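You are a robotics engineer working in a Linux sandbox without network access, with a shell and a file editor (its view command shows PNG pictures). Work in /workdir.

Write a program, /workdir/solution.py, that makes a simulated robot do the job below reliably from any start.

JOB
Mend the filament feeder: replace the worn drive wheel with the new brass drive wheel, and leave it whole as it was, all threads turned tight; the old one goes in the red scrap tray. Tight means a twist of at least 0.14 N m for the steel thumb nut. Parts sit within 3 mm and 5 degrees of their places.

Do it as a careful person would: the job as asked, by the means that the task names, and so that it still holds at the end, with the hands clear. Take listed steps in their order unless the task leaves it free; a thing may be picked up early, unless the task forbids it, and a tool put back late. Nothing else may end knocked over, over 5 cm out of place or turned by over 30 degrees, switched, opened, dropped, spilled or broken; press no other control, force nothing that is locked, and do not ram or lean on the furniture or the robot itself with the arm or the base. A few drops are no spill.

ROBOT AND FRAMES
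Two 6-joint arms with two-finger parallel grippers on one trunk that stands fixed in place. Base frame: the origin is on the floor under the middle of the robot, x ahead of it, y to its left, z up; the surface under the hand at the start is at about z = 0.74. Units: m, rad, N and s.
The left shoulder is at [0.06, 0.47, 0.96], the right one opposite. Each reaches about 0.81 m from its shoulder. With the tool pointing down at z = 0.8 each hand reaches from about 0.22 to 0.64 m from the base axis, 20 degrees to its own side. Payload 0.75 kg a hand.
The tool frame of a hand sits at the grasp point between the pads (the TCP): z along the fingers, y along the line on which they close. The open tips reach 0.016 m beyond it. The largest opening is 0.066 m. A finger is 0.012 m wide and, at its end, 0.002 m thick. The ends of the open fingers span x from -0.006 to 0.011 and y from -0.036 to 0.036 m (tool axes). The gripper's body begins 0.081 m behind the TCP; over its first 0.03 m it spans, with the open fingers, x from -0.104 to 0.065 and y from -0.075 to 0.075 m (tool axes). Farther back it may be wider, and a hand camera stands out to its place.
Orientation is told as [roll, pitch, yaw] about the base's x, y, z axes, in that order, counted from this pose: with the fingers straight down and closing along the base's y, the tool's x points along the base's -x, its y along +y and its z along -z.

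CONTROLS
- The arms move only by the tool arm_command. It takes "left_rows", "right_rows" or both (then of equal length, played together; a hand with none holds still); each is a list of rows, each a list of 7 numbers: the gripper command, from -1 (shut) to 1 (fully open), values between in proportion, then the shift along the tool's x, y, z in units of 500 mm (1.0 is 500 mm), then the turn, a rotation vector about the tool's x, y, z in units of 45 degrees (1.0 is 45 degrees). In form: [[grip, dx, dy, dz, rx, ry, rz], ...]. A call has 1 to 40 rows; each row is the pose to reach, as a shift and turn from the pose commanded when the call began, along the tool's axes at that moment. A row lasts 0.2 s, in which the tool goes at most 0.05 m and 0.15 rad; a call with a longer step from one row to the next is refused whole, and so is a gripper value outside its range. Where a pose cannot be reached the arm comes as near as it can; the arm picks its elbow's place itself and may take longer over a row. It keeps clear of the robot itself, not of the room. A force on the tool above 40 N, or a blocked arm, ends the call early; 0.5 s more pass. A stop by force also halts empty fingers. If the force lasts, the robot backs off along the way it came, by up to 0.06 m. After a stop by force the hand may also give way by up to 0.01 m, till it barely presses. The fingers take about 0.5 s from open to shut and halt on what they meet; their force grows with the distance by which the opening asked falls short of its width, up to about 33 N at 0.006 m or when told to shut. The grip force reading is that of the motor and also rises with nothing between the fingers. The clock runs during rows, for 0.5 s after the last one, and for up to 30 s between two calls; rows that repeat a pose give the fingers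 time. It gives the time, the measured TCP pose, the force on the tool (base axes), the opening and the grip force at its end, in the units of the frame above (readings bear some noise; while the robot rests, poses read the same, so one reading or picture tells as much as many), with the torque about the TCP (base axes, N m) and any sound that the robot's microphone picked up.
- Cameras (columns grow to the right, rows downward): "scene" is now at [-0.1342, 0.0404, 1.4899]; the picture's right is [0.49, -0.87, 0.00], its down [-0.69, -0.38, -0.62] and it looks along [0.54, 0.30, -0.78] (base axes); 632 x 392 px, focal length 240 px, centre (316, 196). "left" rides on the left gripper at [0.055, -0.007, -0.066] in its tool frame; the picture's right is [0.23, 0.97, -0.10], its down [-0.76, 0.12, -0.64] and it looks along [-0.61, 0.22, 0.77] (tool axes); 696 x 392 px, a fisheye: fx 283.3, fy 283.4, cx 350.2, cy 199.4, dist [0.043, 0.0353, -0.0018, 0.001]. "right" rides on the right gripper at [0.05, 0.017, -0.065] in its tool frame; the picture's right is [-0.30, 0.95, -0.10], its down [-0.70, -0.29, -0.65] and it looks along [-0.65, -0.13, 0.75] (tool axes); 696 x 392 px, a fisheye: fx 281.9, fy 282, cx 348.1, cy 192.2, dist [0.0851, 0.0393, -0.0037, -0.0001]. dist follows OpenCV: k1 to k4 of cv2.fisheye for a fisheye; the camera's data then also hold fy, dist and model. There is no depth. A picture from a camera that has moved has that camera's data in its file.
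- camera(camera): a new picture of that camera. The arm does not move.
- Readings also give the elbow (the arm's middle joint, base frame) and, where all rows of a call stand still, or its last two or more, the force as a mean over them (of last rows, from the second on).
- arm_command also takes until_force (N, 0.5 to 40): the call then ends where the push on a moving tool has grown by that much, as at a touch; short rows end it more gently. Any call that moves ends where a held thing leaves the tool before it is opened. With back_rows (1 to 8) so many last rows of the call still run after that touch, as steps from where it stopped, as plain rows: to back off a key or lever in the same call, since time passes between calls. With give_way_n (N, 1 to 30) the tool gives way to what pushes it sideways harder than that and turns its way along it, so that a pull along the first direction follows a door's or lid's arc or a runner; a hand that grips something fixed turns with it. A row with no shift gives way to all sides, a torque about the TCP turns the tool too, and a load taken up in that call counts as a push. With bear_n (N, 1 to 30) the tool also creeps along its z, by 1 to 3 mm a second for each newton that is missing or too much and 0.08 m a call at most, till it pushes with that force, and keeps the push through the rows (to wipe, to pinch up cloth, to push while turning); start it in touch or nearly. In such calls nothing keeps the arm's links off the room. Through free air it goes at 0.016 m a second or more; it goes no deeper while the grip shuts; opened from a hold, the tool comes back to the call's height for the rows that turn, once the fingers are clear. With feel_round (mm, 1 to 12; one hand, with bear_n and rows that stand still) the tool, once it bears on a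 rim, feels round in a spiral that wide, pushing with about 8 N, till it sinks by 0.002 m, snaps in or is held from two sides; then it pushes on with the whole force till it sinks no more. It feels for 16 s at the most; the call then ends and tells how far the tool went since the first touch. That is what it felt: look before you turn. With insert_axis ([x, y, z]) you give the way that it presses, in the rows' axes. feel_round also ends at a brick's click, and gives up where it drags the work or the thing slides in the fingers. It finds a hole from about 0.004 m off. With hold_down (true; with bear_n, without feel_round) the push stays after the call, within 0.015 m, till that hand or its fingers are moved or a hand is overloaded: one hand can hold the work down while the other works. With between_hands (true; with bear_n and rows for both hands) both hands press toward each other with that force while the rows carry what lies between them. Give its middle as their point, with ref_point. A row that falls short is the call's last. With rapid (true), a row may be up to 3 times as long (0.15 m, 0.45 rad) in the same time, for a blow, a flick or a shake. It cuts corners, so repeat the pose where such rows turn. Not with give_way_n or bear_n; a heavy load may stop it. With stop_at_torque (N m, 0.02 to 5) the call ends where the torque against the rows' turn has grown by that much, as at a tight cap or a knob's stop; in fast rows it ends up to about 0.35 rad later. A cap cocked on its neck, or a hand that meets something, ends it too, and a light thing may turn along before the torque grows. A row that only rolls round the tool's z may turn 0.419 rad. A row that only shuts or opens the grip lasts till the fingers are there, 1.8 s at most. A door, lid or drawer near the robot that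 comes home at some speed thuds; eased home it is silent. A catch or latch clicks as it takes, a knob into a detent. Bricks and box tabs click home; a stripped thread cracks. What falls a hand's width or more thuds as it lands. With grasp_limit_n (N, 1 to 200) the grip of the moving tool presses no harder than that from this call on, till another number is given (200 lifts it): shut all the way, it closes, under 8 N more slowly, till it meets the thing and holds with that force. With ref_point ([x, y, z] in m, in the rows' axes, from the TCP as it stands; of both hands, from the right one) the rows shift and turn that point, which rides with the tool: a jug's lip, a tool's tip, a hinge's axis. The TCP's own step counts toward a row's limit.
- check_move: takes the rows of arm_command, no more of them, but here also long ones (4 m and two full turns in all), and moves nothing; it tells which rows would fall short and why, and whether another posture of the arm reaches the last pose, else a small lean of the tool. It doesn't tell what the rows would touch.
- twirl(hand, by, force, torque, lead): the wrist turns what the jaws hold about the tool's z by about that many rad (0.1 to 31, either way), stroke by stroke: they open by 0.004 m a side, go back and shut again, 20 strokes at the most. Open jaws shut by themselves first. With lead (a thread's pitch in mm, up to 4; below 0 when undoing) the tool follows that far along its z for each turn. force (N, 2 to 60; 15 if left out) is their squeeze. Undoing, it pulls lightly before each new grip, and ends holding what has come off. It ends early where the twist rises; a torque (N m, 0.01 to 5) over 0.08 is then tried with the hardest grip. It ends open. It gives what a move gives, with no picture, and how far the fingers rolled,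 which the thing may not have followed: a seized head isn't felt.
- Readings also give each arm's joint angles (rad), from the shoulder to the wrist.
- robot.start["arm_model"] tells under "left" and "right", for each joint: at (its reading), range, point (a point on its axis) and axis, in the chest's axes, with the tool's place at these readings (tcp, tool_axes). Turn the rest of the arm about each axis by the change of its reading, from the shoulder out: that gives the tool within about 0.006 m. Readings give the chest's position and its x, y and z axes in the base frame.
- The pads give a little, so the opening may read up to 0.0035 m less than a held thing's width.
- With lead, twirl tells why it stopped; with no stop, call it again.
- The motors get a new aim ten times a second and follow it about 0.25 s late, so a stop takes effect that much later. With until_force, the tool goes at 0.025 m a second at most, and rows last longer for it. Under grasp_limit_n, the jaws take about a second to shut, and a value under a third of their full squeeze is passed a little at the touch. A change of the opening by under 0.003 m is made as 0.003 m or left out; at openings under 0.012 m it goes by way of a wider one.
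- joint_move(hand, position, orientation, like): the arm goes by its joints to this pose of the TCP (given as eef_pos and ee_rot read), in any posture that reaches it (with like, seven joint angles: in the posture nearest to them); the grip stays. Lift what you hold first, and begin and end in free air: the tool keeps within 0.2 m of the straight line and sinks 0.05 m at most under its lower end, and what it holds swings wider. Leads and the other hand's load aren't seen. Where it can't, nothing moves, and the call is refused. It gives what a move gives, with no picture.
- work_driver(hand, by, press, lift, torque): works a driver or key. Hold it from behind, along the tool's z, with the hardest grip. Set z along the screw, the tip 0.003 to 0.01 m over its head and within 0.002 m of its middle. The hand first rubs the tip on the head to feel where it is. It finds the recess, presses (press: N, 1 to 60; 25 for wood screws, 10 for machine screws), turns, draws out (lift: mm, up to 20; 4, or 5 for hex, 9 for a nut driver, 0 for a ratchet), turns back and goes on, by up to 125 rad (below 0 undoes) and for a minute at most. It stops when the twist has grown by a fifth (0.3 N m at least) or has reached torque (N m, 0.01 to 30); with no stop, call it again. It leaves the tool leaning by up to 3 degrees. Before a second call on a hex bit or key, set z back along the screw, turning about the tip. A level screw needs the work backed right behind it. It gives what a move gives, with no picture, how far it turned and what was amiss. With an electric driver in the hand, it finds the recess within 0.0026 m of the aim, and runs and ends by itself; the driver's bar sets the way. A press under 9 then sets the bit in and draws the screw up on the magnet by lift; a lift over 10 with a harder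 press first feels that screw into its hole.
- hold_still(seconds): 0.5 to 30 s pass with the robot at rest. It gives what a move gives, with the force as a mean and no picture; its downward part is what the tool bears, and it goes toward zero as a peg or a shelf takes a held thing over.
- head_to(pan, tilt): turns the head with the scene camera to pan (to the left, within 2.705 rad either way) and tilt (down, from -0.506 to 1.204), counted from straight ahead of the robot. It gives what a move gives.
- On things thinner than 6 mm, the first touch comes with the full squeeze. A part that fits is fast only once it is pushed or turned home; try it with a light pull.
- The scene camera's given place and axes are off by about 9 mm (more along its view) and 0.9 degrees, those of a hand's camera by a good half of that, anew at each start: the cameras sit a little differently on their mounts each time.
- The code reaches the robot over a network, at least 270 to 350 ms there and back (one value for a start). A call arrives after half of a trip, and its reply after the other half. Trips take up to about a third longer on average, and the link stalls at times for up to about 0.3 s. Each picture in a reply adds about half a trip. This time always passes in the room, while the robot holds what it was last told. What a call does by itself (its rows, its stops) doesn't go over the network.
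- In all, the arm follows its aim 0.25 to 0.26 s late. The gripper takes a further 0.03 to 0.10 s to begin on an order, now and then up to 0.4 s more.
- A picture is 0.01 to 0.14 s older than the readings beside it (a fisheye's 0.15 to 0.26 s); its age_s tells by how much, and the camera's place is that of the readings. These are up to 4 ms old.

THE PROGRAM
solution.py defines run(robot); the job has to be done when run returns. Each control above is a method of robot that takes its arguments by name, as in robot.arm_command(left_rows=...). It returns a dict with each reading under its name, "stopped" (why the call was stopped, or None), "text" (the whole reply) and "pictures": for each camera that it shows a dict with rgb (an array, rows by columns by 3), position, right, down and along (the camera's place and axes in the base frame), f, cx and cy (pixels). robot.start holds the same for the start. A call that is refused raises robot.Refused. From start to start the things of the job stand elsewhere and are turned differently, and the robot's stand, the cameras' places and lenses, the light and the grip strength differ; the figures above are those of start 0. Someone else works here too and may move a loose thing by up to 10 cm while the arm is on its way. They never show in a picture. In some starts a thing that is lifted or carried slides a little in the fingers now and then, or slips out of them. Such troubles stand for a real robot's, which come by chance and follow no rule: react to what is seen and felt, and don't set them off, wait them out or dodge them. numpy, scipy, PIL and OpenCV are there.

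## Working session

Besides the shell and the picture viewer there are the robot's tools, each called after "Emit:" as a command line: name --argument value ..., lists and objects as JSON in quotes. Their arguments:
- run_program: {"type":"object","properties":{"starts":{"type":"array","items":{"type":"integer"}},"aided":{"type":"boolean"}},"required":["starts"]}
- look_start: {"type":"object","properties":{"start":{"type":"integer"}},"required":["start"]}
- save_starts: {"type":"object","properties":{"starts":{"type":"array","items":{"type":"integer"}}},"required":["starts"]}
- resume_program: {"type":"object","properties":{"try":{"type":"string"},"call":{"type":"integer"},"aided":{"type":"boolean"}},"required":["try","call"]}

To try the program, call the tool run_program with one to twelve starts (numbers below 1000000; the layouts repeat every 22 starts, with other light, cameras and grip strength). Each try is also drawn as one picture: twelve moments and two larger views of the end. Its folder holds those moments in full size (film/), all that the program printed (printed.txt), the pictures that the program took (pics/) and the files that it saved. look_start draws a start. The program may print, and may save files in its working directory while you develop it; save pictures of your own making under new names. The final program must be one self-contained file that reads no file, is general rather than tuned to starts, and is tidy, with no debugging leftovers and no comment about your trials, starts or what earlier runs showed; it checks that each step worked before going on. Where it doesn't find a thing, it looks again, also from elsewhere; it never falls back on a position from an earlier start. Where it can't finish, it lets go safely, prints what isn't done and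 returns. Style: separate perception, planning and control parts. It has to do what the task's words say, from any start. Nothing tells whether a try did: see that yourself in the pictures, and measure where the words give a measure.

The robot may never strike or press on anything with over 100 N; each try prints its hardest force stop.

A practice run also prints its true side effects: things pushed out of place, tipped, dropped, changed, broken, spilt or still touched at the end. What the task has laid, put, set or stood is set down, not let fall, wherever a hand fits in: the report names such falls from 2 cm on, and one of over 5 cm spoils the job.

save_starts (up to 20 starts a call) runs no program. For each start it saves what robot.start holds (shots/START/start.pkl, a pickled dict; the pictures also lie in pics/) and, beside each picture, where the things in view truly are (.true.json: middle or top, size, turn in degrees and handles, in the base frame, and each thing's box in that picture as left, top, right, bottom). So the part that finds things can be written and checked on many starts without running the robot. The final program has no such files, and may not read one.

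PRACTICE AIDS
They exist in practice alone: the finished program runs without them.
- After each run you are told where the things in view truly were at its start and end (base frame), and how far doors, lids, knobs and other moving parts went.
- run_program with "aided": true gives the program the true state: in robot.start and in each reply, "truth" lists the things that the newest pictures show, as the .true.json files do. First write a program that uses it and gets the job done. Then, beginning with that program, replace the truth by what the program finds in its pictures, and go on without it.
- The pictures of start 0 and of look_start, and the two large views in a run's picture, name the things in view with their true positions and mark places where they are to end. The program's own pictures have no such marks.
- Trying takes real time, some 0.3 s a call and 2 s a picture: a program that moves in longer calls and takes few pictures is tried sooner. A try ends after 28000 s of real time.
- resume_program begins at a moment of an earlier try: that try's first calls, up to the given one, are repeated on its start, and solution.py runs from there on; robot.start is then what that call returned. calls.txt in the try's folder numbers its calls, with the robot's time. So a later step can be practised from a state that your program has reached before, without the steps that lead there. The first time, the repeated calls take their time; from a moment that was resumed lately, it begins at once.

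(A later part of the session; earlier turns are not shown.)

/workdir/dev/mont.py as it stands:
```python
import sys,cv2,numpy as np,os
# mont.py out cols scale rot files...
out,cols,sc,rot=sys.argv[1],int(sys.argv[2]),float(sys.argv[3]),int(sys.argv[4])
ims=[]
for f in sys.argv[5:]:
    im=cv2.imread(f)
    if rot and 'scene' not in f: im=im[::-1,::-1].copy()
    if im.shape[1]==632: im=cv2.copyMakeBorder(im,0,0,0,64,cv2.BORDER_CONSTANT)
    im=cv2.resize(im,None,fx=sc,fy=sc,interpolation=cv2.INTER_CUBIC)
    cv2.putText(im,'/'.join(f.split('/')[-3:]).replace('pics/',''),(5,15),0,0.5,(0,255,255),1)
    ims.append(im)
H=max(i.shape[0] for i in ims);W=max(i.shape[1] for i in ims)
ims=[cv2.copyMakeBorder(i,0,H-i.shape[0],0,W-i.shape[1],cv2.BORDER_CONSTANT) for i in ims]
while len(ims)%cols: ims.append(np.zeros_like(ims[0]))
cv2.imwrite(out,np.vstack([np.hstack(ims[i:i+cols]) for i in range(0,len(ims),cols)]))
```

```bash
cd /workdir; ls runs; ls runs/004*/ runs/004*/pics; cat runs/004*/printed.txt
```

```text
002_start0
003_start0
004_start0
004_start1
004_start11
004_start2
004_start3
004_start4
004_start5
004_start6
004_start7
004_start9
runs/004_start0/:
calls.txt
film
film.png
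fingers.pkl
pics
printed.txt
solution.py

runs/004_start0/pics:
000_left.json
000_left.png
000_right.json
000_right.png
000_scene.json
000_scene.png
005_right.json
005_right.png
007_right.json
007_right.png
010_right.json
010_right.png
012_right.json
012_right.png
017_left.json
017_left.png
020_left.json
020_left.png
022_left.json
022_left.png
025_left.json
025_left.png

runs/004_start1/:
calls.txt
film
film.png
fingers.pkl
pics
printed.txt
solution.py

runs/004_start1/pics:
000_left.json
000_left.png
000_right.json
000_right.png
000_scene.json
000_scene.png
005_right.json
005_right.png
007_right.json
007_right.png
009_right.json
009_right.png
012_right.json
012_right.png
017_left.json
017_left.png
019_left.json
019_left.png
022_left.json
022_left.png
024_left.json
024_left.png

runs/004_start11/:
calls.txt
film
film.png
fingers.pkl
pics
printed.txt
solution.py

runs/004_start11/pics:
000_left.json
000_left.png
000_right.json
000_right.png
000_scene.json
000_scene.png
005_right.json
005_right.png
007_right.json
007_right.png
010_right.json
010_right.png
012_right.json
012_right.png
017_left.json
017_left.png
020_left.json
020_left.png
022_left.json
022_left.png
025_left.json
025_left.png

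runs/004_start2/:
calls.txt
film
film.png
fingers.pkl
pics
printed.txt
solution.py

runs/004_start2/pics:
000_left.json
000_left.png
000_right.json
000_right.png
000_scene.json
000_scene.png
005_right.json
005_right.png
007_right.json
007_right.png
009_right.json
009_right.png
012_right.json
012_right.png
017_left.json
017_left.png
019_left.json
019_left.png
022_left.json
022_left.png
024_left.json
024_left.png

runs/004_start3/:
calls.txt
film
film.png
fingers.pkl
pics
printed.txt
solution.py

runs/004_start3/pics:
000_left.json
000_left.png
000_right.json
000_right.png
000_scene.json
000_scene.png
005_right.json
005_right.png
007_right.json
007_right.png
010_right.json
010_right.png
012_right.json
012_right.png
017_left.json
017_left.png
019_left.json
019_left.png
022_left.json
022_left.png
024_left.json
024_left.png

runs/004_start4/:
calls.txt
film
film.png
fingers.pkl
pics
printed.txt
solution.py

runs/004_start4/pics:
000_left.json
000_left.png
000_right.json
000_right.png
000_scene.json
000_scene.png
005_right.json
005_right.png
007_right.json
007_right.png
010_right.json
010_right.png
012_right.json
012_right.png
017_left.json
017_left.png
019_left.json
019_left.png
022_left.json
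022_left.png
024_left.json
024_left.png

runs/004_start5/:
calls.txt
film
film.png
fingers.pkl
pics
printed.txt
solution.py

runs/004_start5/pics:
000_left.json
000_left.png
000_right.json
000_right.png
000_scene.json
000_scene.png
005_right.json
005_right.png
007_right.json
007_right.png
010_right.json
010_right.png
012_right.json
012_right.png
017_left.json
017_left.png
019_left.json
019_left.png
022_left.json
022_left.png
024_left.json
024_left.png

runs/004_start6/:
calls.txt
film
film.png
fingers.pkl
pics
printed.txt
solution.py

runs/004_start6/pics:
000_left.json
000_left.png
000_right.json
000_right.png
000_scene.json
000_scene.png
005_right.json
005_right.png
007_right.json
007_right.png
010_right.json
010_right.png
012_right.json
012_right.png
017_left.json
017_left.png
020_left.json
020_left.png
022_left.json
022_left.png
025_left.json
025_left.png

runs/004_start7/:
calls.txt
film
film.png
fingers.pkl
pics
printed.txt
solution.py

runs/004_start7/pics:
000_left.json
000_left.png
000_right.json
000_right.png
000_scene.json
000_scene.png
005_right.json
005_right.png
007_right.json
007_right.png
009_right.json
009_right.png
012_right.json
012_right.png
017_left.json
017_left.png
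019_left.json
019_left.png
022_left.json
022_left.png
024_left.json
024_left.png

runs/004_start9/:
calls.txt
film
film.png
fingers.pkl
pics
printed.txt
solution.py

runs/004_start9/pics:
000_left.json
000_left.png
000_right.json
000_right.png
000_scene.json
000_scene.png
005_right.json
005_right.png
007_right.json
007_right.png
010_right.json
010_right.png
012_right.json
012_right.png
017_left.json
017_left.png
019_left.json
019_left.png
022_left.json
022_left.png
024_left.json
024_left.png
right t 2.8 cmd [ 0.36 -0.33  1.02] err [-0.4 -0.5 -1.7] rot [ 0.57  0.29 -0.23] F [4.9, 3.1, 0.9] T [-0.07, 0.04, -0.07] gap 0.066 None []
right t 4.6 cmd [ 0.38 -0.25  0.92] err [-2.5 -2.2  2. ] rot [ 0.86 -0.28  0.09] F [-4.8, -2.5, -0.2] T [0.05, -0.09, 0.05] gap 0.066 None []
right t 6.5 cmd [ 0.38 -0.25  0.92] err [-2.5 -2.1  2. ] rot [ 0.86 -0.28  0.09] F [-4.5, -2.8, -0.7] T [0.03, -0.09, 0.03] gap 0.066 None []
right t 9.0 cmd [ 0.38 -0.25  0.92] err [-2.5 -2.1  2. ] rot [ 0.86 -0.28  0.09] F [-2.7, -2.1, 0.1] T [0.04, -0.09, 0.03] gap 0.043 None []
right t 11.6 cmd [ 0.38 -0.25  0.92] err [-2.5 -2.1  2. ] rot [ 0.86 -0.28  0.09] F [-4.2, -2.3, 0.0] T [0.03, -0.03, 0.04] gap 0.0201 None []
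right t 14.5 cmd [ 0.38 -0.25  0.92] err [-2.5 -2.1  2. ] rot [ 0.86 -0.28  0.09] F [-4.7, -2.7, 0.8] T [0.04, -0.06, 0.05] gap 0.0 None []
left t 16.8 cmd [0.36 0.33 1.02] err [1.1 0.9 3.8] rot [ 0.11 -0.4  -0.29] F [-0.1, 0.4, 1.9] T [-0.02, 0.06, -0.07] gap 0.066 None []
left t 18.4 cmd [0.38 0.36 0.92] err [-1.5 -0.2  0.3] rot [ 0.54 -0.29 -0.2 ] F [-4.4, 0.1, -0.8] T [0.04, -0.05, 0.04] gap 0.066 None []
left t 20.3 cmd [0.38 0.36 0.92] err [-1.6 -0.3  0.2] rot [ 0.54 -0.29 -0.2 ] F [-4.7, 0.2, -0.2] T [0.06, -0.01, 0.06] gap 0.066 None []
left t 22.8 cmd [0.38 0.36 0.92] err [-1.7 -0.7 -0.1] rot [ 0.48 -0.17 -0.18] F [-4.1, 1.6, -0.4] T [0.05, -0.03, 0.01] gap 0.043 None []
left t 25.3 cmd [0.38 0.36 0.92] err [-1.9 -0.9  0. ] rot [ 0.38 -0.06 -0.14] F [-5.0, 1.2, -1.1] T [0.04, -0.11, 0.02] gap 0.0201 None []
left t 27.8 cmd [0.38 0.36 0.92] err [-1.9  0.  -0.4] rot [ 0.32  0.06 -0.23] F [-4.7, 1.1, -0.9] T [0.03, -0.09, 0.0] gap 0.0 None []
right t 2.3 cmd [ 0.36 -0.33  1.02] err [2.3 2.7 0.5] rot [0.29 0.69 0.11] F [4.8, 2.7, 0.9] T [-0.06, 0.04, -0.09] gap 0.066 None []
right t 4.1 cmd [ 0.38 -0.25  0.92] err [-0.2 -2.2 -0.8] rot [ 0.65  0.06 -0.06] F [-4.3, -2.2, -1.0] T [0.01, -0.11, 0.03] gap 0.066 None []
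right t 5.9 cmd [ 0.38 -0.25  0.92] err [-0.2 -2.2 -0.8] rot [ 0.65  0.06 -0.06] F [-4.4, -3.6, 0.3] T [0.02, -0.08, 0.03] gap 0.066 None []
right t 8.4 cmd [ 0.38 -0.25  0.92] err [-0.2 -1.7 -1. ] rot [ 0.75  0.12 -0.1 ] F [-5.0, -3.7, -0.4] T [-0.02, -0.01, 0.05] gap 0.043 None []
right t 10.9 cmd [ 0.38 -0.25  0.92] err [ 0.2 -1.7 -1.1] rot [ 0.65  0.11 -0.24] F [-5.2, -3.1, -0.2] T [0.1, -0.05, 0.04] gap 0.0199 None []
right t 13.3 cmd [ 0.38 -0.25  0.92] err [ 0.  -1.3 -1. ] rot [ 0.75  0.17 -0.28] F [-2.1, -1.9, 0.7] T [-0.04, 0.04, 0.03] gap 0.0 None []
left t 15.8 cmd [0.36 0.33 1.02] err [-0.9 -2.2  0.5] rot [-0.12  0.57  0.17] F [4.4, -2.3, 1.4] T [0.05, 0.05, 0.09] gap 0.066 None []
left t 17.5 cmd [0.38 0.36 0.92] err [-4.2 -0.7  0.2] rot [-0.27 -0.06 -0.07] F [-4.9, 1.6, -0.2] T [0.05, -0.14, 0.03] gap 0.066 None []
left t 19.3 cmd [0.38 0.36 0.92] err [-4.2 -1.   0.2] rot [-0.54  0.17 -0.2 ] F [-4.8, 0.4, -0.3] T [0.05, -0.06, 0.03] gap 0.066 None []
left t 21.7 cmd [0.38 0.36 0.92] err [-3.9 -1.1  0.3] rot [-0.54  0.06 -0.15] F [-4.3, 1.6, -0.8] T [-0.06, -0.09, -0.02] gap 0.043 None []
left t 24.2 cmd [0.38 0.36 0.92] err [-4.  -1.1  0.6] rot [-0.48  0.46 -0.11] F [-4.5, 0.6, 0.0] T [0.01, -0.11, 0.04] gap 0.0199 None []
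left t 26.7 cmd [0.38 0.36 0.92] err [-3.6 -1.7  0.4] rot [-0.59  0.35 -0.3 ] F [-2.1, 0.6, -0.5] T [0.07, 0.08, 0.02] gap 0.0 None []
right t 2.5 cmd [ 0.36 -0.33  1.02] err [-0.8  3.1 -4.1] rot [ 0.69  0.46 -0.29] F [4.3, 3.0, 1.5] T [-0.1, 0.04, -0.06] gap 0.066 None []
right t 4.5 cmd [ 0.38 -0.25  0.92] err [-1.3 -2.8  1.8] rot [ 0.48  0.12 -0.06] F [-4.6, -3.9, -0.3] T [0.0, -0.1, 0.06] gap 0.066 None []
right t 6.4 cmd [ 0.38 -0.25  0.92] err [-1.2 -2.7  1.8] rot [ 0.48  0.12 -0.06] F [-5.6, -2.9, -1.0] T [0.05, -0.1, 0.04] gap 0.066 None []
right t 9.1 cmd [ 0.38 -0.25  0.92] err [-1.3 -2.   1.6] rot [ 0.65  0.12 -0.12] F [-2.1, -0.9, 0.7] T [-0.05, 0.08, 0.01] gap 0.043 None []
right t 11.7 cmd [ 0.38 -0.25  0.92] err [-1.3 -2.   1.6] rot [ 0.65  0.12 -0.12] F [-2.4, -2.7, 0.3] T [0.05, 0.01, 0.05] gap 0.02 None []
right t 14.4 cmd [ 0.38 -0.25  0.92] err [-1.3 -2.   1.6] rot [ 0.65  0.12 -0.12] F [-3.2, -2.2, -0.3] T [0.04, -0.04, 0.0] gap 0.0 None []
left t 18.4 cmd [0.36 0.33 1.02] err [-4.7  6.6 -6.8] rot [ 1.09  0.4  -0.12] F [-3.3, 2.2, -1.6] T [-0.04, 0.05, -0.08] gap 0.066 None []
left t 20.2 cmd [0.38 0.36 0.92] err [-2.8  4.2 -3.8] rot [1.4  0.18 0.  ] F [-4.5, 0.7, -0.2] T [0.06, -0.04, 0.02] gap 0.066 None []
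left t 22.1 cmd [0.38 0.36 0.92] err [-2.7  4.1 -3.7] rot [1.4  0.18 0.  ] F [-5.2, 0.6, 0.2] T [0.02, -0.07, 0.05] gap 0.066 None []
left t 24.9 cmd [0.38 0.36 0.92] err [-2.7  4.1 -3.7] rot [1.4  0.18 0.  ] F [-5.0, 0.1, -0.2] T [0.02, 0.01, 0.02] gap 0.043 None []
left t 27.7 cmd [0.38 0.36 0.92] err [-2.7  4.1 -3.7] rot [1.4  0.18 0.  ] F [-3.6, 0.7, 0.8] T [0.06, -0.01, 0.03] gap 0.02 None []
left t 30.4 cmd [0.38 0.36 0.92] err [-2.7  4.1 -3.7] rot [1.4  0.18 0.  ] F [-4.4, 1.0, -0.6] T [0.05, -0.01, 0.02] gap 0.0 None []
right t 2.1 cmd [ 0.36 -0.33  1.02] err [-3.7 -0.8 -4.7] rot [ 0.4   0.4  -0.23] F [4.9, 2.9, 0.8] T [-0.07, 0.05, -0.09] gap 0.066 None []
right t 3.9 cmd [ 0.38 -0.25  0.92] err [-0.3 -0.3  0.1] rot [ 0.54 -0.34  0.32] F [-4.5, -3.3, -0.4] T [0.04, -0.05, 0.09] gap 0.066 None []
right t 5.7 cmd [ 0.38 -0.25  0.92] err [-0.3 -0.3  0.1] rot [ 0.54 -0.34  0.32] F [-4.6, -2.5, 0.1] T [0.0, -0.06, 0.06] gap 0.066 None []
right t 8.1 cmd [ 0.38 -0.25  0.92] err [-1.1  0.7 -0.2] rot [0.7  0.23 0.03] F [-5.0, -2.7, -0.5] T [0.07, -0.08, 0.07] gap 0.043 None []
right t 10.6 cmd [ 0.38 -0.25  0.92] err [-1.1  0.4 -0.2] rot [0.54 0.23 0.2 ] F [-4.6, -2.7, -1.0] T [0.07, -0.03, -0.05] gap 0.02 None []
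right t 13.0 cmd [ 0.38 -0.25  0.92] err [-0.1  0.7 -0.7] rot [ 0.59 -0.06  0.19] F [-2.8, -2.6, -0.2] T [0.0, 0.06, 0.02] gap 0.0 None []
left t 15.2 cmd [0.36 0.33 1.02] err [ 3.  -0.3 -4.2] rot [-0.23 -0.    0.06] F [3.4, -3.1, 1.6] T [0.04, 0.01, 0.03] gap 0.066 None []
left t 16.9 cmd [0.38 0.36 0.92] err [-0.2  0.1 -0.6] rot [-0.22 -0.23 -0.15] F [-4.4, 0.2, -0.5] T [0.07, -0.09, 0.01] gap 0.066 None []
left t 18.6 cmd [0.38 0.36 0.92] err [-0.2  0.1 -0.6] rot [-0.22 -0.23 -0.15] F [-4.8, 0.9, 0.0] T [0.02, -0.08, 0.01] gap 0.066 None []
left t 21.1 cmd [0.38 0.36 0.92] err [-0.1 -0.7 -0.9] rot [-0.48 -0.11 -0.11] F [-2.5, 0.3, 0.0] T [0.01, -0.05, 0.03] gap 0.043 None []
left t 23.5 cmd [0.38 0.36 0.92] err [-0.3 -0.7 -1.2] rot [-0.48 -0.06 -0.22] F [-4.3, 1.6, -0.3] T [-0.03, -0.05, 0.07] gap 0.02 None []
left t 25.9 cmd [0.38 0.36 0.92] err [ 0.3 -0.8 -1.4] rot [-0.49 -0.23 -0.34] F [-2.9, 0.4, 0.4] T [0.03, 0.06, 0.03] gap 0.0 None []
right t 2.1 cmd [ 0.36 -0.33  1.02] err [ 0.8  3.  -1.6] rot [0.4  0.4  0.11] F [5.1, 1.8, -0.3] T [-0.06, 0.01, -0.01] gap 0.0659 None []
right t 4.0 cmd [ 0.38 -0.25  0.92] err [-0.8 -0.1  2.7] rot [ 0.43 -0.11  0.24] F [-4.3, -3.1, -0.1] T [0.01, -0.08, 0.03] gap 0.0659 None []
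right t 5.9 cmd [ 0.38 -0.25  0.92] err [-0.8 -0.1  2.8] rot [ 0.43 -0.11  0.13] F [-5.2, -2.9, -0.6] T [0.02, -0.09, 0.07] gap 0.0659 None []
right t 8.5 cmd [ 0.38 -0.25  0.92] err [-1.4  0.7  3.2] rot [0.54 0.   0.09] F [-3.8, -2.4, -0.5] T [0.0, -0.08, -0.02] gap 0.043 None []
right t 11.1 cmd [ 0.38 -0.25  0.92] err [-1.4  0.7  3.1] rot [0.54 0.12 0.09] F [-3.5, -2.8, -0.3] T [0.08, -0.07, 0.0] gap 0.02 None []
right t 13.7 cmd [ 0.38 -0.25  0.92] err [-1.5  0.7  2.9] rot [0.54 0.12 0.09] F [-3.9, -3.0, -1.0] T [0.08, -0.06, 0.03] gap 0.0 None []
left t 15.8 cmd [0.36 0.33 1.02] err [ 0.3 -3.2 -1.1] rot [-0.12  0.52  0.12] F [4.4, -2.8, 1.0] T [0.02, 0.03, 0.03] gap 0.0659 None []
left t 17.5 cmd [0.38 0.36 0.92] err [-5.9 -0.6 -1.3] rot [-0.43  0.17 -0.01] F [-3.9, 0.9, -0.3] T [0.03, -0.11, 0.02] gap 0.0659 None []
left t 19.4 cmd [0.38 0.36 0.92] err [-6.  -0.6 -1.1] rot [-0.43  0.23 -0.01] F [-4.8, 1.9, -0.9] T [0.03, -0.07, 0.0] gap 0.0659 None []
left t 21.9 cmd [0.38 0.36 0.92] err [-5.5 -0.7 -1.3] rot [-0.48  0.17  0.01] F [-5.0, 1.0, 0.4] T [0.07, 0.06, -0.02] gap 0.043 None []
left t 24.5 cmd [0.38 0.36 0.92] err [-5.7  0.  -1.3] rot [-0.27  0.17 -0.13] F [-4.6, 2.6, -0.1] T [-0.02, -0.08, -0.03] gap 0.02 None []
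left t 27.0 cmd [0.38 0.36 0.92] err [-5.5 -0.7 -1. ] rot [-0.48  0.23 -0.11] F [-4.9, 1.4, 0.3] T [0.03, -0.09, 0.04] gap 0.0 None []
right t 2.3 cmd [ 0.36 -0.33  1.02] err [ 0.1  0.9 -3.1] rot [ 0.57  0.52 -0.12] F [3.6, 2.2, 1.1] T [-0.08, 0.05, -0.03] gap 0.0659 None []
right t 4.2 cmd [ 0.38 -0.25  0.92] err [-0.8 -0.5  0.8] rot [ 0.65 -0.17  0.34] F [-5.1, -3.4, -0.7] T [0.01, -0.1, 0.06] gap 0.0659 None []
right t 6.0 cmd [ 0.38 -0.25  0.92] err [-0.4 -0.3  0.6] rot [ 0.7  -0.05  0.38] F [-5.1, -2.9, -0.1] T [0.03, -0.1, 0.07] gap 0.0659 None []
right t 8.6 cmd [ 0.38 -0.25  0.92] err [-1.   0.4  0.8] rot [0.86 0.06 0.14] F [-3.6, -1.6, 0.4] T [-0.01, 0.02, 0.08] gap 0.0429 None []
right t 11.3 cmd [ 0.38 -0.25  0.92] err [-1.   0.1  0.6] rot [ 0.59 -0.05  0.3 ] F [-4.0, -1.5, 0.1] T [0.05, 0.03, 0.02] gap 0.02 None []
right t 14.0 cmd [ 0.38 -0.25  0.92] err [-1.4  0.9  0.8] rot [0.86 0.06 0.2 ] F [-3.7, -2.5, 0.5] T [-0.01, 0.02, 0.06] gap 0.0 None []
left t 16.2 cmd [0.36 0.33 1.02] err [-0.2 -1.4 -0.6] rot [ 0.11  0.17 -0.  ] F [4.3, -3.8, 1.1] T [0.03, 0.09, 0.08] gap 0.0659 None []
left t 17.9 cmd [0.38 0.36 0.92] err [-1.6 -1.5 -0.1] rot [-0.32 -0.17  0.  ] F [-5.1, 1.1, -2.0] T [0.04, -0.04, 0.03] gap 0.0659 None []
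left t 19.8 cmd [0.38 0.36 0.92] err [-1.6 -1.6 -0.1] rot [-0.27 -0.06 -0.02] F [-5.9, 0.9, -0.4] T [0.03, -0.05, 0.05] gap 0.0659 None []
left t 22.4 cmd [0.38 0.36 0.92] err [-2.  -1.4  0.3] rot [-0.16  0.06 -0.06] F [-6.2, 0.8, -1.0] T [-0.03, -0.07, 0.06] gap 0.0429 None []
left t 25.1 cmd [0.38 0.36 0.92] err [-1.4 -1.4 -0.3] rot [-0.11  0.23 -0.08] F [-5.0, 1.3, -0.5] T [-0.05, -0.07, 0.02] gap 0.02 None []
left t 27.7 cmd [0.38 0.36 0.92] err [-1.1 -2.  -0.4] rot [-0.38  0.12 -0.15] F [-2.4, 0.4, -0.5] T [0.05, 0.04, 0.0] gap 0.0 None []
right t 2.5 cmd [ 0.36 -0.33  1.02] err [-0.2  0.7 -1.6] rot [0.4  0.23 0.06] F [3.1, 2.1, 1.6] T [-0.07, 0.03, -0.06] gap 0.066 None []
right t 4.4 cmd [ 0.38 -0.25  0.92] err [ 1.6 -2.4  1.8] rot [ 0.75 -0.17  0.01] F [-4.1, -2.4, -1.1] T [0.02, -0.12, 0.07] gap 0.066 None []
right t 6.2 cmd [ 0.38 -0.25  0.92] err [ 1.6 -2.4  1.9] rot [ 0.75 -0.17  0.01] F [-4.9, -2.9, -0.4] T [0.03, -0.11, 0.08] gap 0.066 None []
right t 8.9 cmd [ 0.38 -0.25  0.92] err [ 1.5 -2.3  1.9] rot [ 0.75 -0.17  0.01] F [-3.3, -2.4, 0.5] T [-0.04, 0.04, 0.04] gap 0.0429 None []
right t 11.5 cmd [ 0.38 -0.25  0.92] err [ 1.5 -2.1  1.9] rot [ 0.75 -0.17  0.01] F [-3.7, -2.2, -0.3] T [0.0, 0.04, 0.01] gap 0.0201 None []
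right t 14.1 cmd [ 0.38 -0.25  0.92] err [ 1.4 -2.   1.9] rot [ 0.86 -0.17 -0.03] F [-4.1, -3.2, 0.1] T [-0.01, 0.01, 0.04] gap 0.0 None []
left t 16.3 cmd [0.36 0.33 1.02] err [-0.5 -2.  -2.3] rot [-0.11  0.4   0.11] F [4.7, -2.6, 2.3] T [0.04, 0.07, 0.04] gap 0.066 None []
left t 17.9 cmd [0.38 0.36 0.92] err [-2.5 -1.6  1.4] rot [-0.27 -0.06 -0.13] F [-4.8, 1.1, -1.6] T [0.02, -0.06, 0.06] gap 0.066 None []
left t 19.8 cmd [0.38 0.36 0.92] err [-2.5 -1.6  1.5] rot [-0.27 -0.06 -0.13] F [-5.0, 0.3, -0.5] T [-0.01, -0.05, 0.04] gap 0.066 None []
left t 22.3 cmd [0.38 0.36 0.92] err [-2.5 -1.6  1.5] rot [-0.27 -0.06 -0.13] F [-5.4, 1.0, 0.4] T [-0.01, 0.03, 0.06] gap 0.0429 None []
left t 24.9 cmd [0.38 0.36 0.92] err [-2.5 -1.5  1.5] rot [-0.27 -0.06 -0.13] F [-4.1, 0.5, 0.2] T [-0.01, 0.01, 0.07] gap 0.0201 None []
left t 27.5 cmd [0.38 0.36 0.92] err [-2.5 -1.5  1.1] rot [-0.27  0.06 -0.07] F [-5.3, 1.0, -0.3] T [0.01, 0.01, 0.01] gap 0.0 None []
right t 1.7 cmd [ 0.36 -0.33  1.02] err [ 0.3  3.6 -2.2] rot [0.11 0.23 0.11] F [4.3, 2.2, 0.2] T [-0.01, -0.03, -0.06] gap 0.066 None []
right t 3.6 cmd [ 0.38 -0.25  0.92] err [-1.1 -1.8  0.2] rot [ 0.27 -0.23  0.02] F [-4.5, -2.6, -0.8] T [0.01, -0.08, 0.09] gap 0.066 None []
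right t 5.5 cmd [ 0.38 -0.25  0.92] err [-0.9 -1.6  0.2] rot [ 0.27 -0.17  0.02] F [-4.6, -2.8, -0.7] T [0.04, -0.07, 0.04] gap 0.066 None []
right t 8.1 cmd [ 0.38 -0.25  0.92] err [-0.9 -1.6  0.2] rot [ 0.27 -0.17  0.02] F [-2.8, -2.7, 0.6] T [-0.01, 0.0, 0.07] gap 0.043 None []
right t 10.7 cmd [ 0.38 -0.25  0.92] err [-0.9 -1.6  0.2] rot [ 0.27 -0.17  0.02] F [-2.7, -2.3, 0.5] T [0.01, -0.01, 0.05] gap 0.02 None []
right t 13.4 cmd [ 0.38 -0.25  0.92] err [-0.9 -1.6  0.2] rot [ 0.27 -0.17  0.02] F [-3.6, -1.0, -0.6] T [-0.04, 0.03, 0.03] gap 0.0 None []
left t 16.0 cmd [0.36 0.33 1.02] err [ 0.8 -0.4 -1.6] rot [-0.29  0.57  0.12] F [4.4, -2.5, 1.4] T [0.07, 0.04, 0.05] gap 0.066 None []
left t 17.7 cmd [0.38 0.36 0.92] err [-2.2 -1.5 -1.6] rot [-0.38 -0.17  0.25] F [-4.1, 0.6, -1.1] T [0.02, -0.08, 0.05] gap 0.066 None []
left t 19.6 cmd [0.38 0.36 0.92] err [-2.2 -1.5 -1.6] rot [-0.38 -0.17  0.25] F [-4.3, 1.1, -0.5] T [0.03, -0.02, 0.05] gap 0.066 None []
left t 22.2 cmd [0.38 0.36 0.92] err [-1.8 -1.6 -1.7] rot [-0.27  0.17  0.21] F [-4.3, 0.8, 0.0] T [0.01, -0.08, 0.07] gap 0.043 None []
left t 24.8 cmd [0.38 0.36 0.92] err [-1.5 -1.8 -2. ] rot [-0.54  0.17  0.08] F [-2.8, -0.1, 0.5] T [0.08, 0.01, 0.07] gap 0.02 None []
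left t 27.4 cmd [0.38 0.36 0.92] err [-1.5 -1.7 -2. ] rot [-0.54  0.06  0.08] F [-1.6, 0.6, 0.6] T [-0.05, 0.06, 0.03] gap 0.0 None []
right t 1.9 cmd [ 0.36 -0.33  1.02] err [ 0.5  0.9 -1.6] rot [ 0.52  0.52 -0.  ] F [5.0, 2.8, 2.1] T [-0.06, 0.06, -0.08] gap 0.066 None []
right t 3.6 cmd [ 0.38 -0.25  0.92] err [-1.9 -1.8  0.6] rot [0.27 0.06 0.02] F [-5.4, -3.4, -0.8] T [-0.04, -0.08, 0.04] gap 0.066 None []
right t 5.4 cmd [ 0.38 -0.25  0.92] err [-2.  -1.5  0.6] rot [ 0.38  0.06 -0.02] F [-4.5, -2.7, -0.6] T [-0.05, -0.01, 0.05] gap 0.066 None []
right t 7.8 cmd [ 0.38 -0.25  0.92] err [-2.  -1.5  0.4] rot [ 0.38  0.17 -0.02] F [-5.0, -2.9, -0.4] T [0.0, -0.07, 0.01] gap 0.043 None []
right t 10.3 cmd [ 0.38 -0.25  0.92] err [-2.  -1.5  0.2] rot [ 0.38  0.17 -0.02] F [-4.6, -2.7, -0.7] T [-0.02, -0.06, 0.04] gap 0.02 None []
right t 12.7 cmd [ 0.38 -0.25  0.92] err [-2.2 -1.6  0.5] rot [ 0.27  0.23 -0.04] F [-4.9, -3.6, -0.2] T [0.0, -0.07, 0.03] gap 0.0 None []
left t 15.1 cmd [0.36 0.33 1.02] err [ 2.  -2.9 -2.2] rot [-0.4   0.63  0.  ] F [4.7, -2.7, 1.1] T [0.06, 0.06, 0.06] gap 0.066 None []
left t 16.7 cmd [0.38 0.36 0.92] err [-2.2 -1.3  0.1] rot [-0.48  0.23 -0.11] F [-4.2, 1.1, -0.1] T [0.02, -0.08, 0.1] gap 0.066 None []
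left t 18.5 cmd [0.38 0.36 0.92] err [-2.2 -1.4  0. ] rot [-0.48  0.23 -0.11] F [-4.0, 0.8, -0.5] T [0.04, -0.07, 0.03] gap 0.066 None []
left t 20.9 cmd [0.38 0.36 0.92] err [-2.3 -1.8  0.1] rot [-0.59  0.23 -0.18] F [-3.3, 0.6, -0.6] T [0.08, 0.03, 0.05] gap 0.043 None []
left t 23.3 cmd [0.38 0.36 0.92] err [-2.3 -1.7  0.1] rot [-0.75  0.23 -0.24] F [-3.0, -0.1, -0.7] T [0.08, 0.01, 0.02] gap 0.02 None []
left t 25.7 cmd [0.38 0.36 0.92] err [-1.9 -1.8  0.6] rot [-0.75  0.23 -0.24] F [-3.8, 1.0, -0.7] T [-0.08, -0.04, 0.01] gap 0.0 None []
right t 2.3 cmd [ 0.36 -0.33  1.02] err [ 0.4  1.2 -0.1] rot [ 0.4   0.17 -0.12] F [4.1, 2.7, 1.1] T [-0.02, -0.06, -0.05] gap 0.066 None []
right t 4.1 cmd [ 0.38 -0.25  0.92] err [-0.9 -1.3  0.3] rot [ 0.65 -0.06  0.11] F [-4.6, -2.9, 0.2] T [0.01, -0.1, 0.07] gap 0.066 None []
right t 5.9 cmd [ 0.38 -0.25  0.92] err [-0.9 -1.3  0.3] rot [ 0.65 -0.06  0.11] F [-5.6, -2.6, -1.0] T [0.03, -0.11, 0.07] gap 0.066 None []
right t 8.5 cmd [ 0.38 -0.25  0.92] err [-0.7 -1.2  0.6] rot [ 0.65 -0.06  0.17] F [-5.6, -2.9, -0.7] T [0.08, -0.1, 0.05] gap 0.043 None []
right t 11.2 cmd [ 0.38 -0.25  0.92] err [-0.8 -1.2  0.6] rot [0.65 0.06 0.16] F [-3.4, -3.4, -0.6] T [0.06, -0.07, 0.08] gap 0.02 None []
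right t 13.8 cmd [ 0.38 -0.25  0.92] err [-0.7 -1.3  1. ] rot [0.59 0.06 0.18] F [-4.7, -3.4, -1.6] T [0.03, -0.09, 0.05] gap 0.0 None []
left t 15.9 cmd [0.36 0.33 1.02] err [ 1.3 -3.1 -0.7] rot [ 0.11  0.4  -0.11] F [3.9, -2.1, 1.5] T [0.0, 0.04, 0.04] gap 0.066 None []
left t 17.6 cmd [0.38 0.36 0.92] err [-4.9 -1.5 -0.6] rot [-0.22 -0.11 -0.09] F [-5.0, 1.1, -1.1] T [0.05, -0.08, 0.05] gap 0.066 None []
left t 19.4 cmd [0.38 0.36 0.92] err [-4.9 -1.5 -0.7] rot [-0.22 -0.11 -0.09] F [-5.3, 1.1, -0.2] T [0.04, -0.06, 0.03] gap 0.066 None []
left t 22.0 cmd [0.38 0.36 0.92] err [-4.7 -1.5 -0.9] rot [-0.11 -0.06 -0.19] F [-5.0, 0.6, 0.3] T [-0.01, -0.01, 0.02] gap 0.043 None []
left t 24.6 cmd [0.38 0.36 0.92] err [-4.5 -1.6 -0.6] rot [-0.22 -0.17 -0.09] F [-5.0, 1.1, -0.5] T [-0.03, -0.07, 0.0] gap 0.02 None []
left t 27.2 cmd [0.38 0.36 0.92] err [-4.4 -1.6 -0.9] rot [-0.11 -0.06 -0.13] F [-4.7, 1.5, -0.8] T [-0.02, -0.04, 0.02] gap 0.0 None []
```

```bash
cd /workdir; python3 dev/mont.py /tmp/m.png 4 0.7 1 $(ls runs/004_start0/pics/0[12]*left.png runs/004_start11/pics/0[12]*left.png runs/004_start4/pics/0[12]*left.png; ls runs/004_start1/pics/*right.png | tail -4); P=runs/004_start11/pics; python3 - <<'E'
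import cv2,numpy as np
o=[]
for f in ['017','022']:
    im=cv2.imread(f'/workdir/runs/004_start11/pics/{f}_left.png')[::-1,::-1]
    o.append(cv2.resize((255*(im/255.)**.5).astype(np.uint8)[:300,120:560],None,fx=2.1,fy=2.1,interpolation=cv2.INTER_CUBIC))
cv2.imwrite('/tmp/m2.png',np.hstack(o))
E
```

```text
(no output)
```

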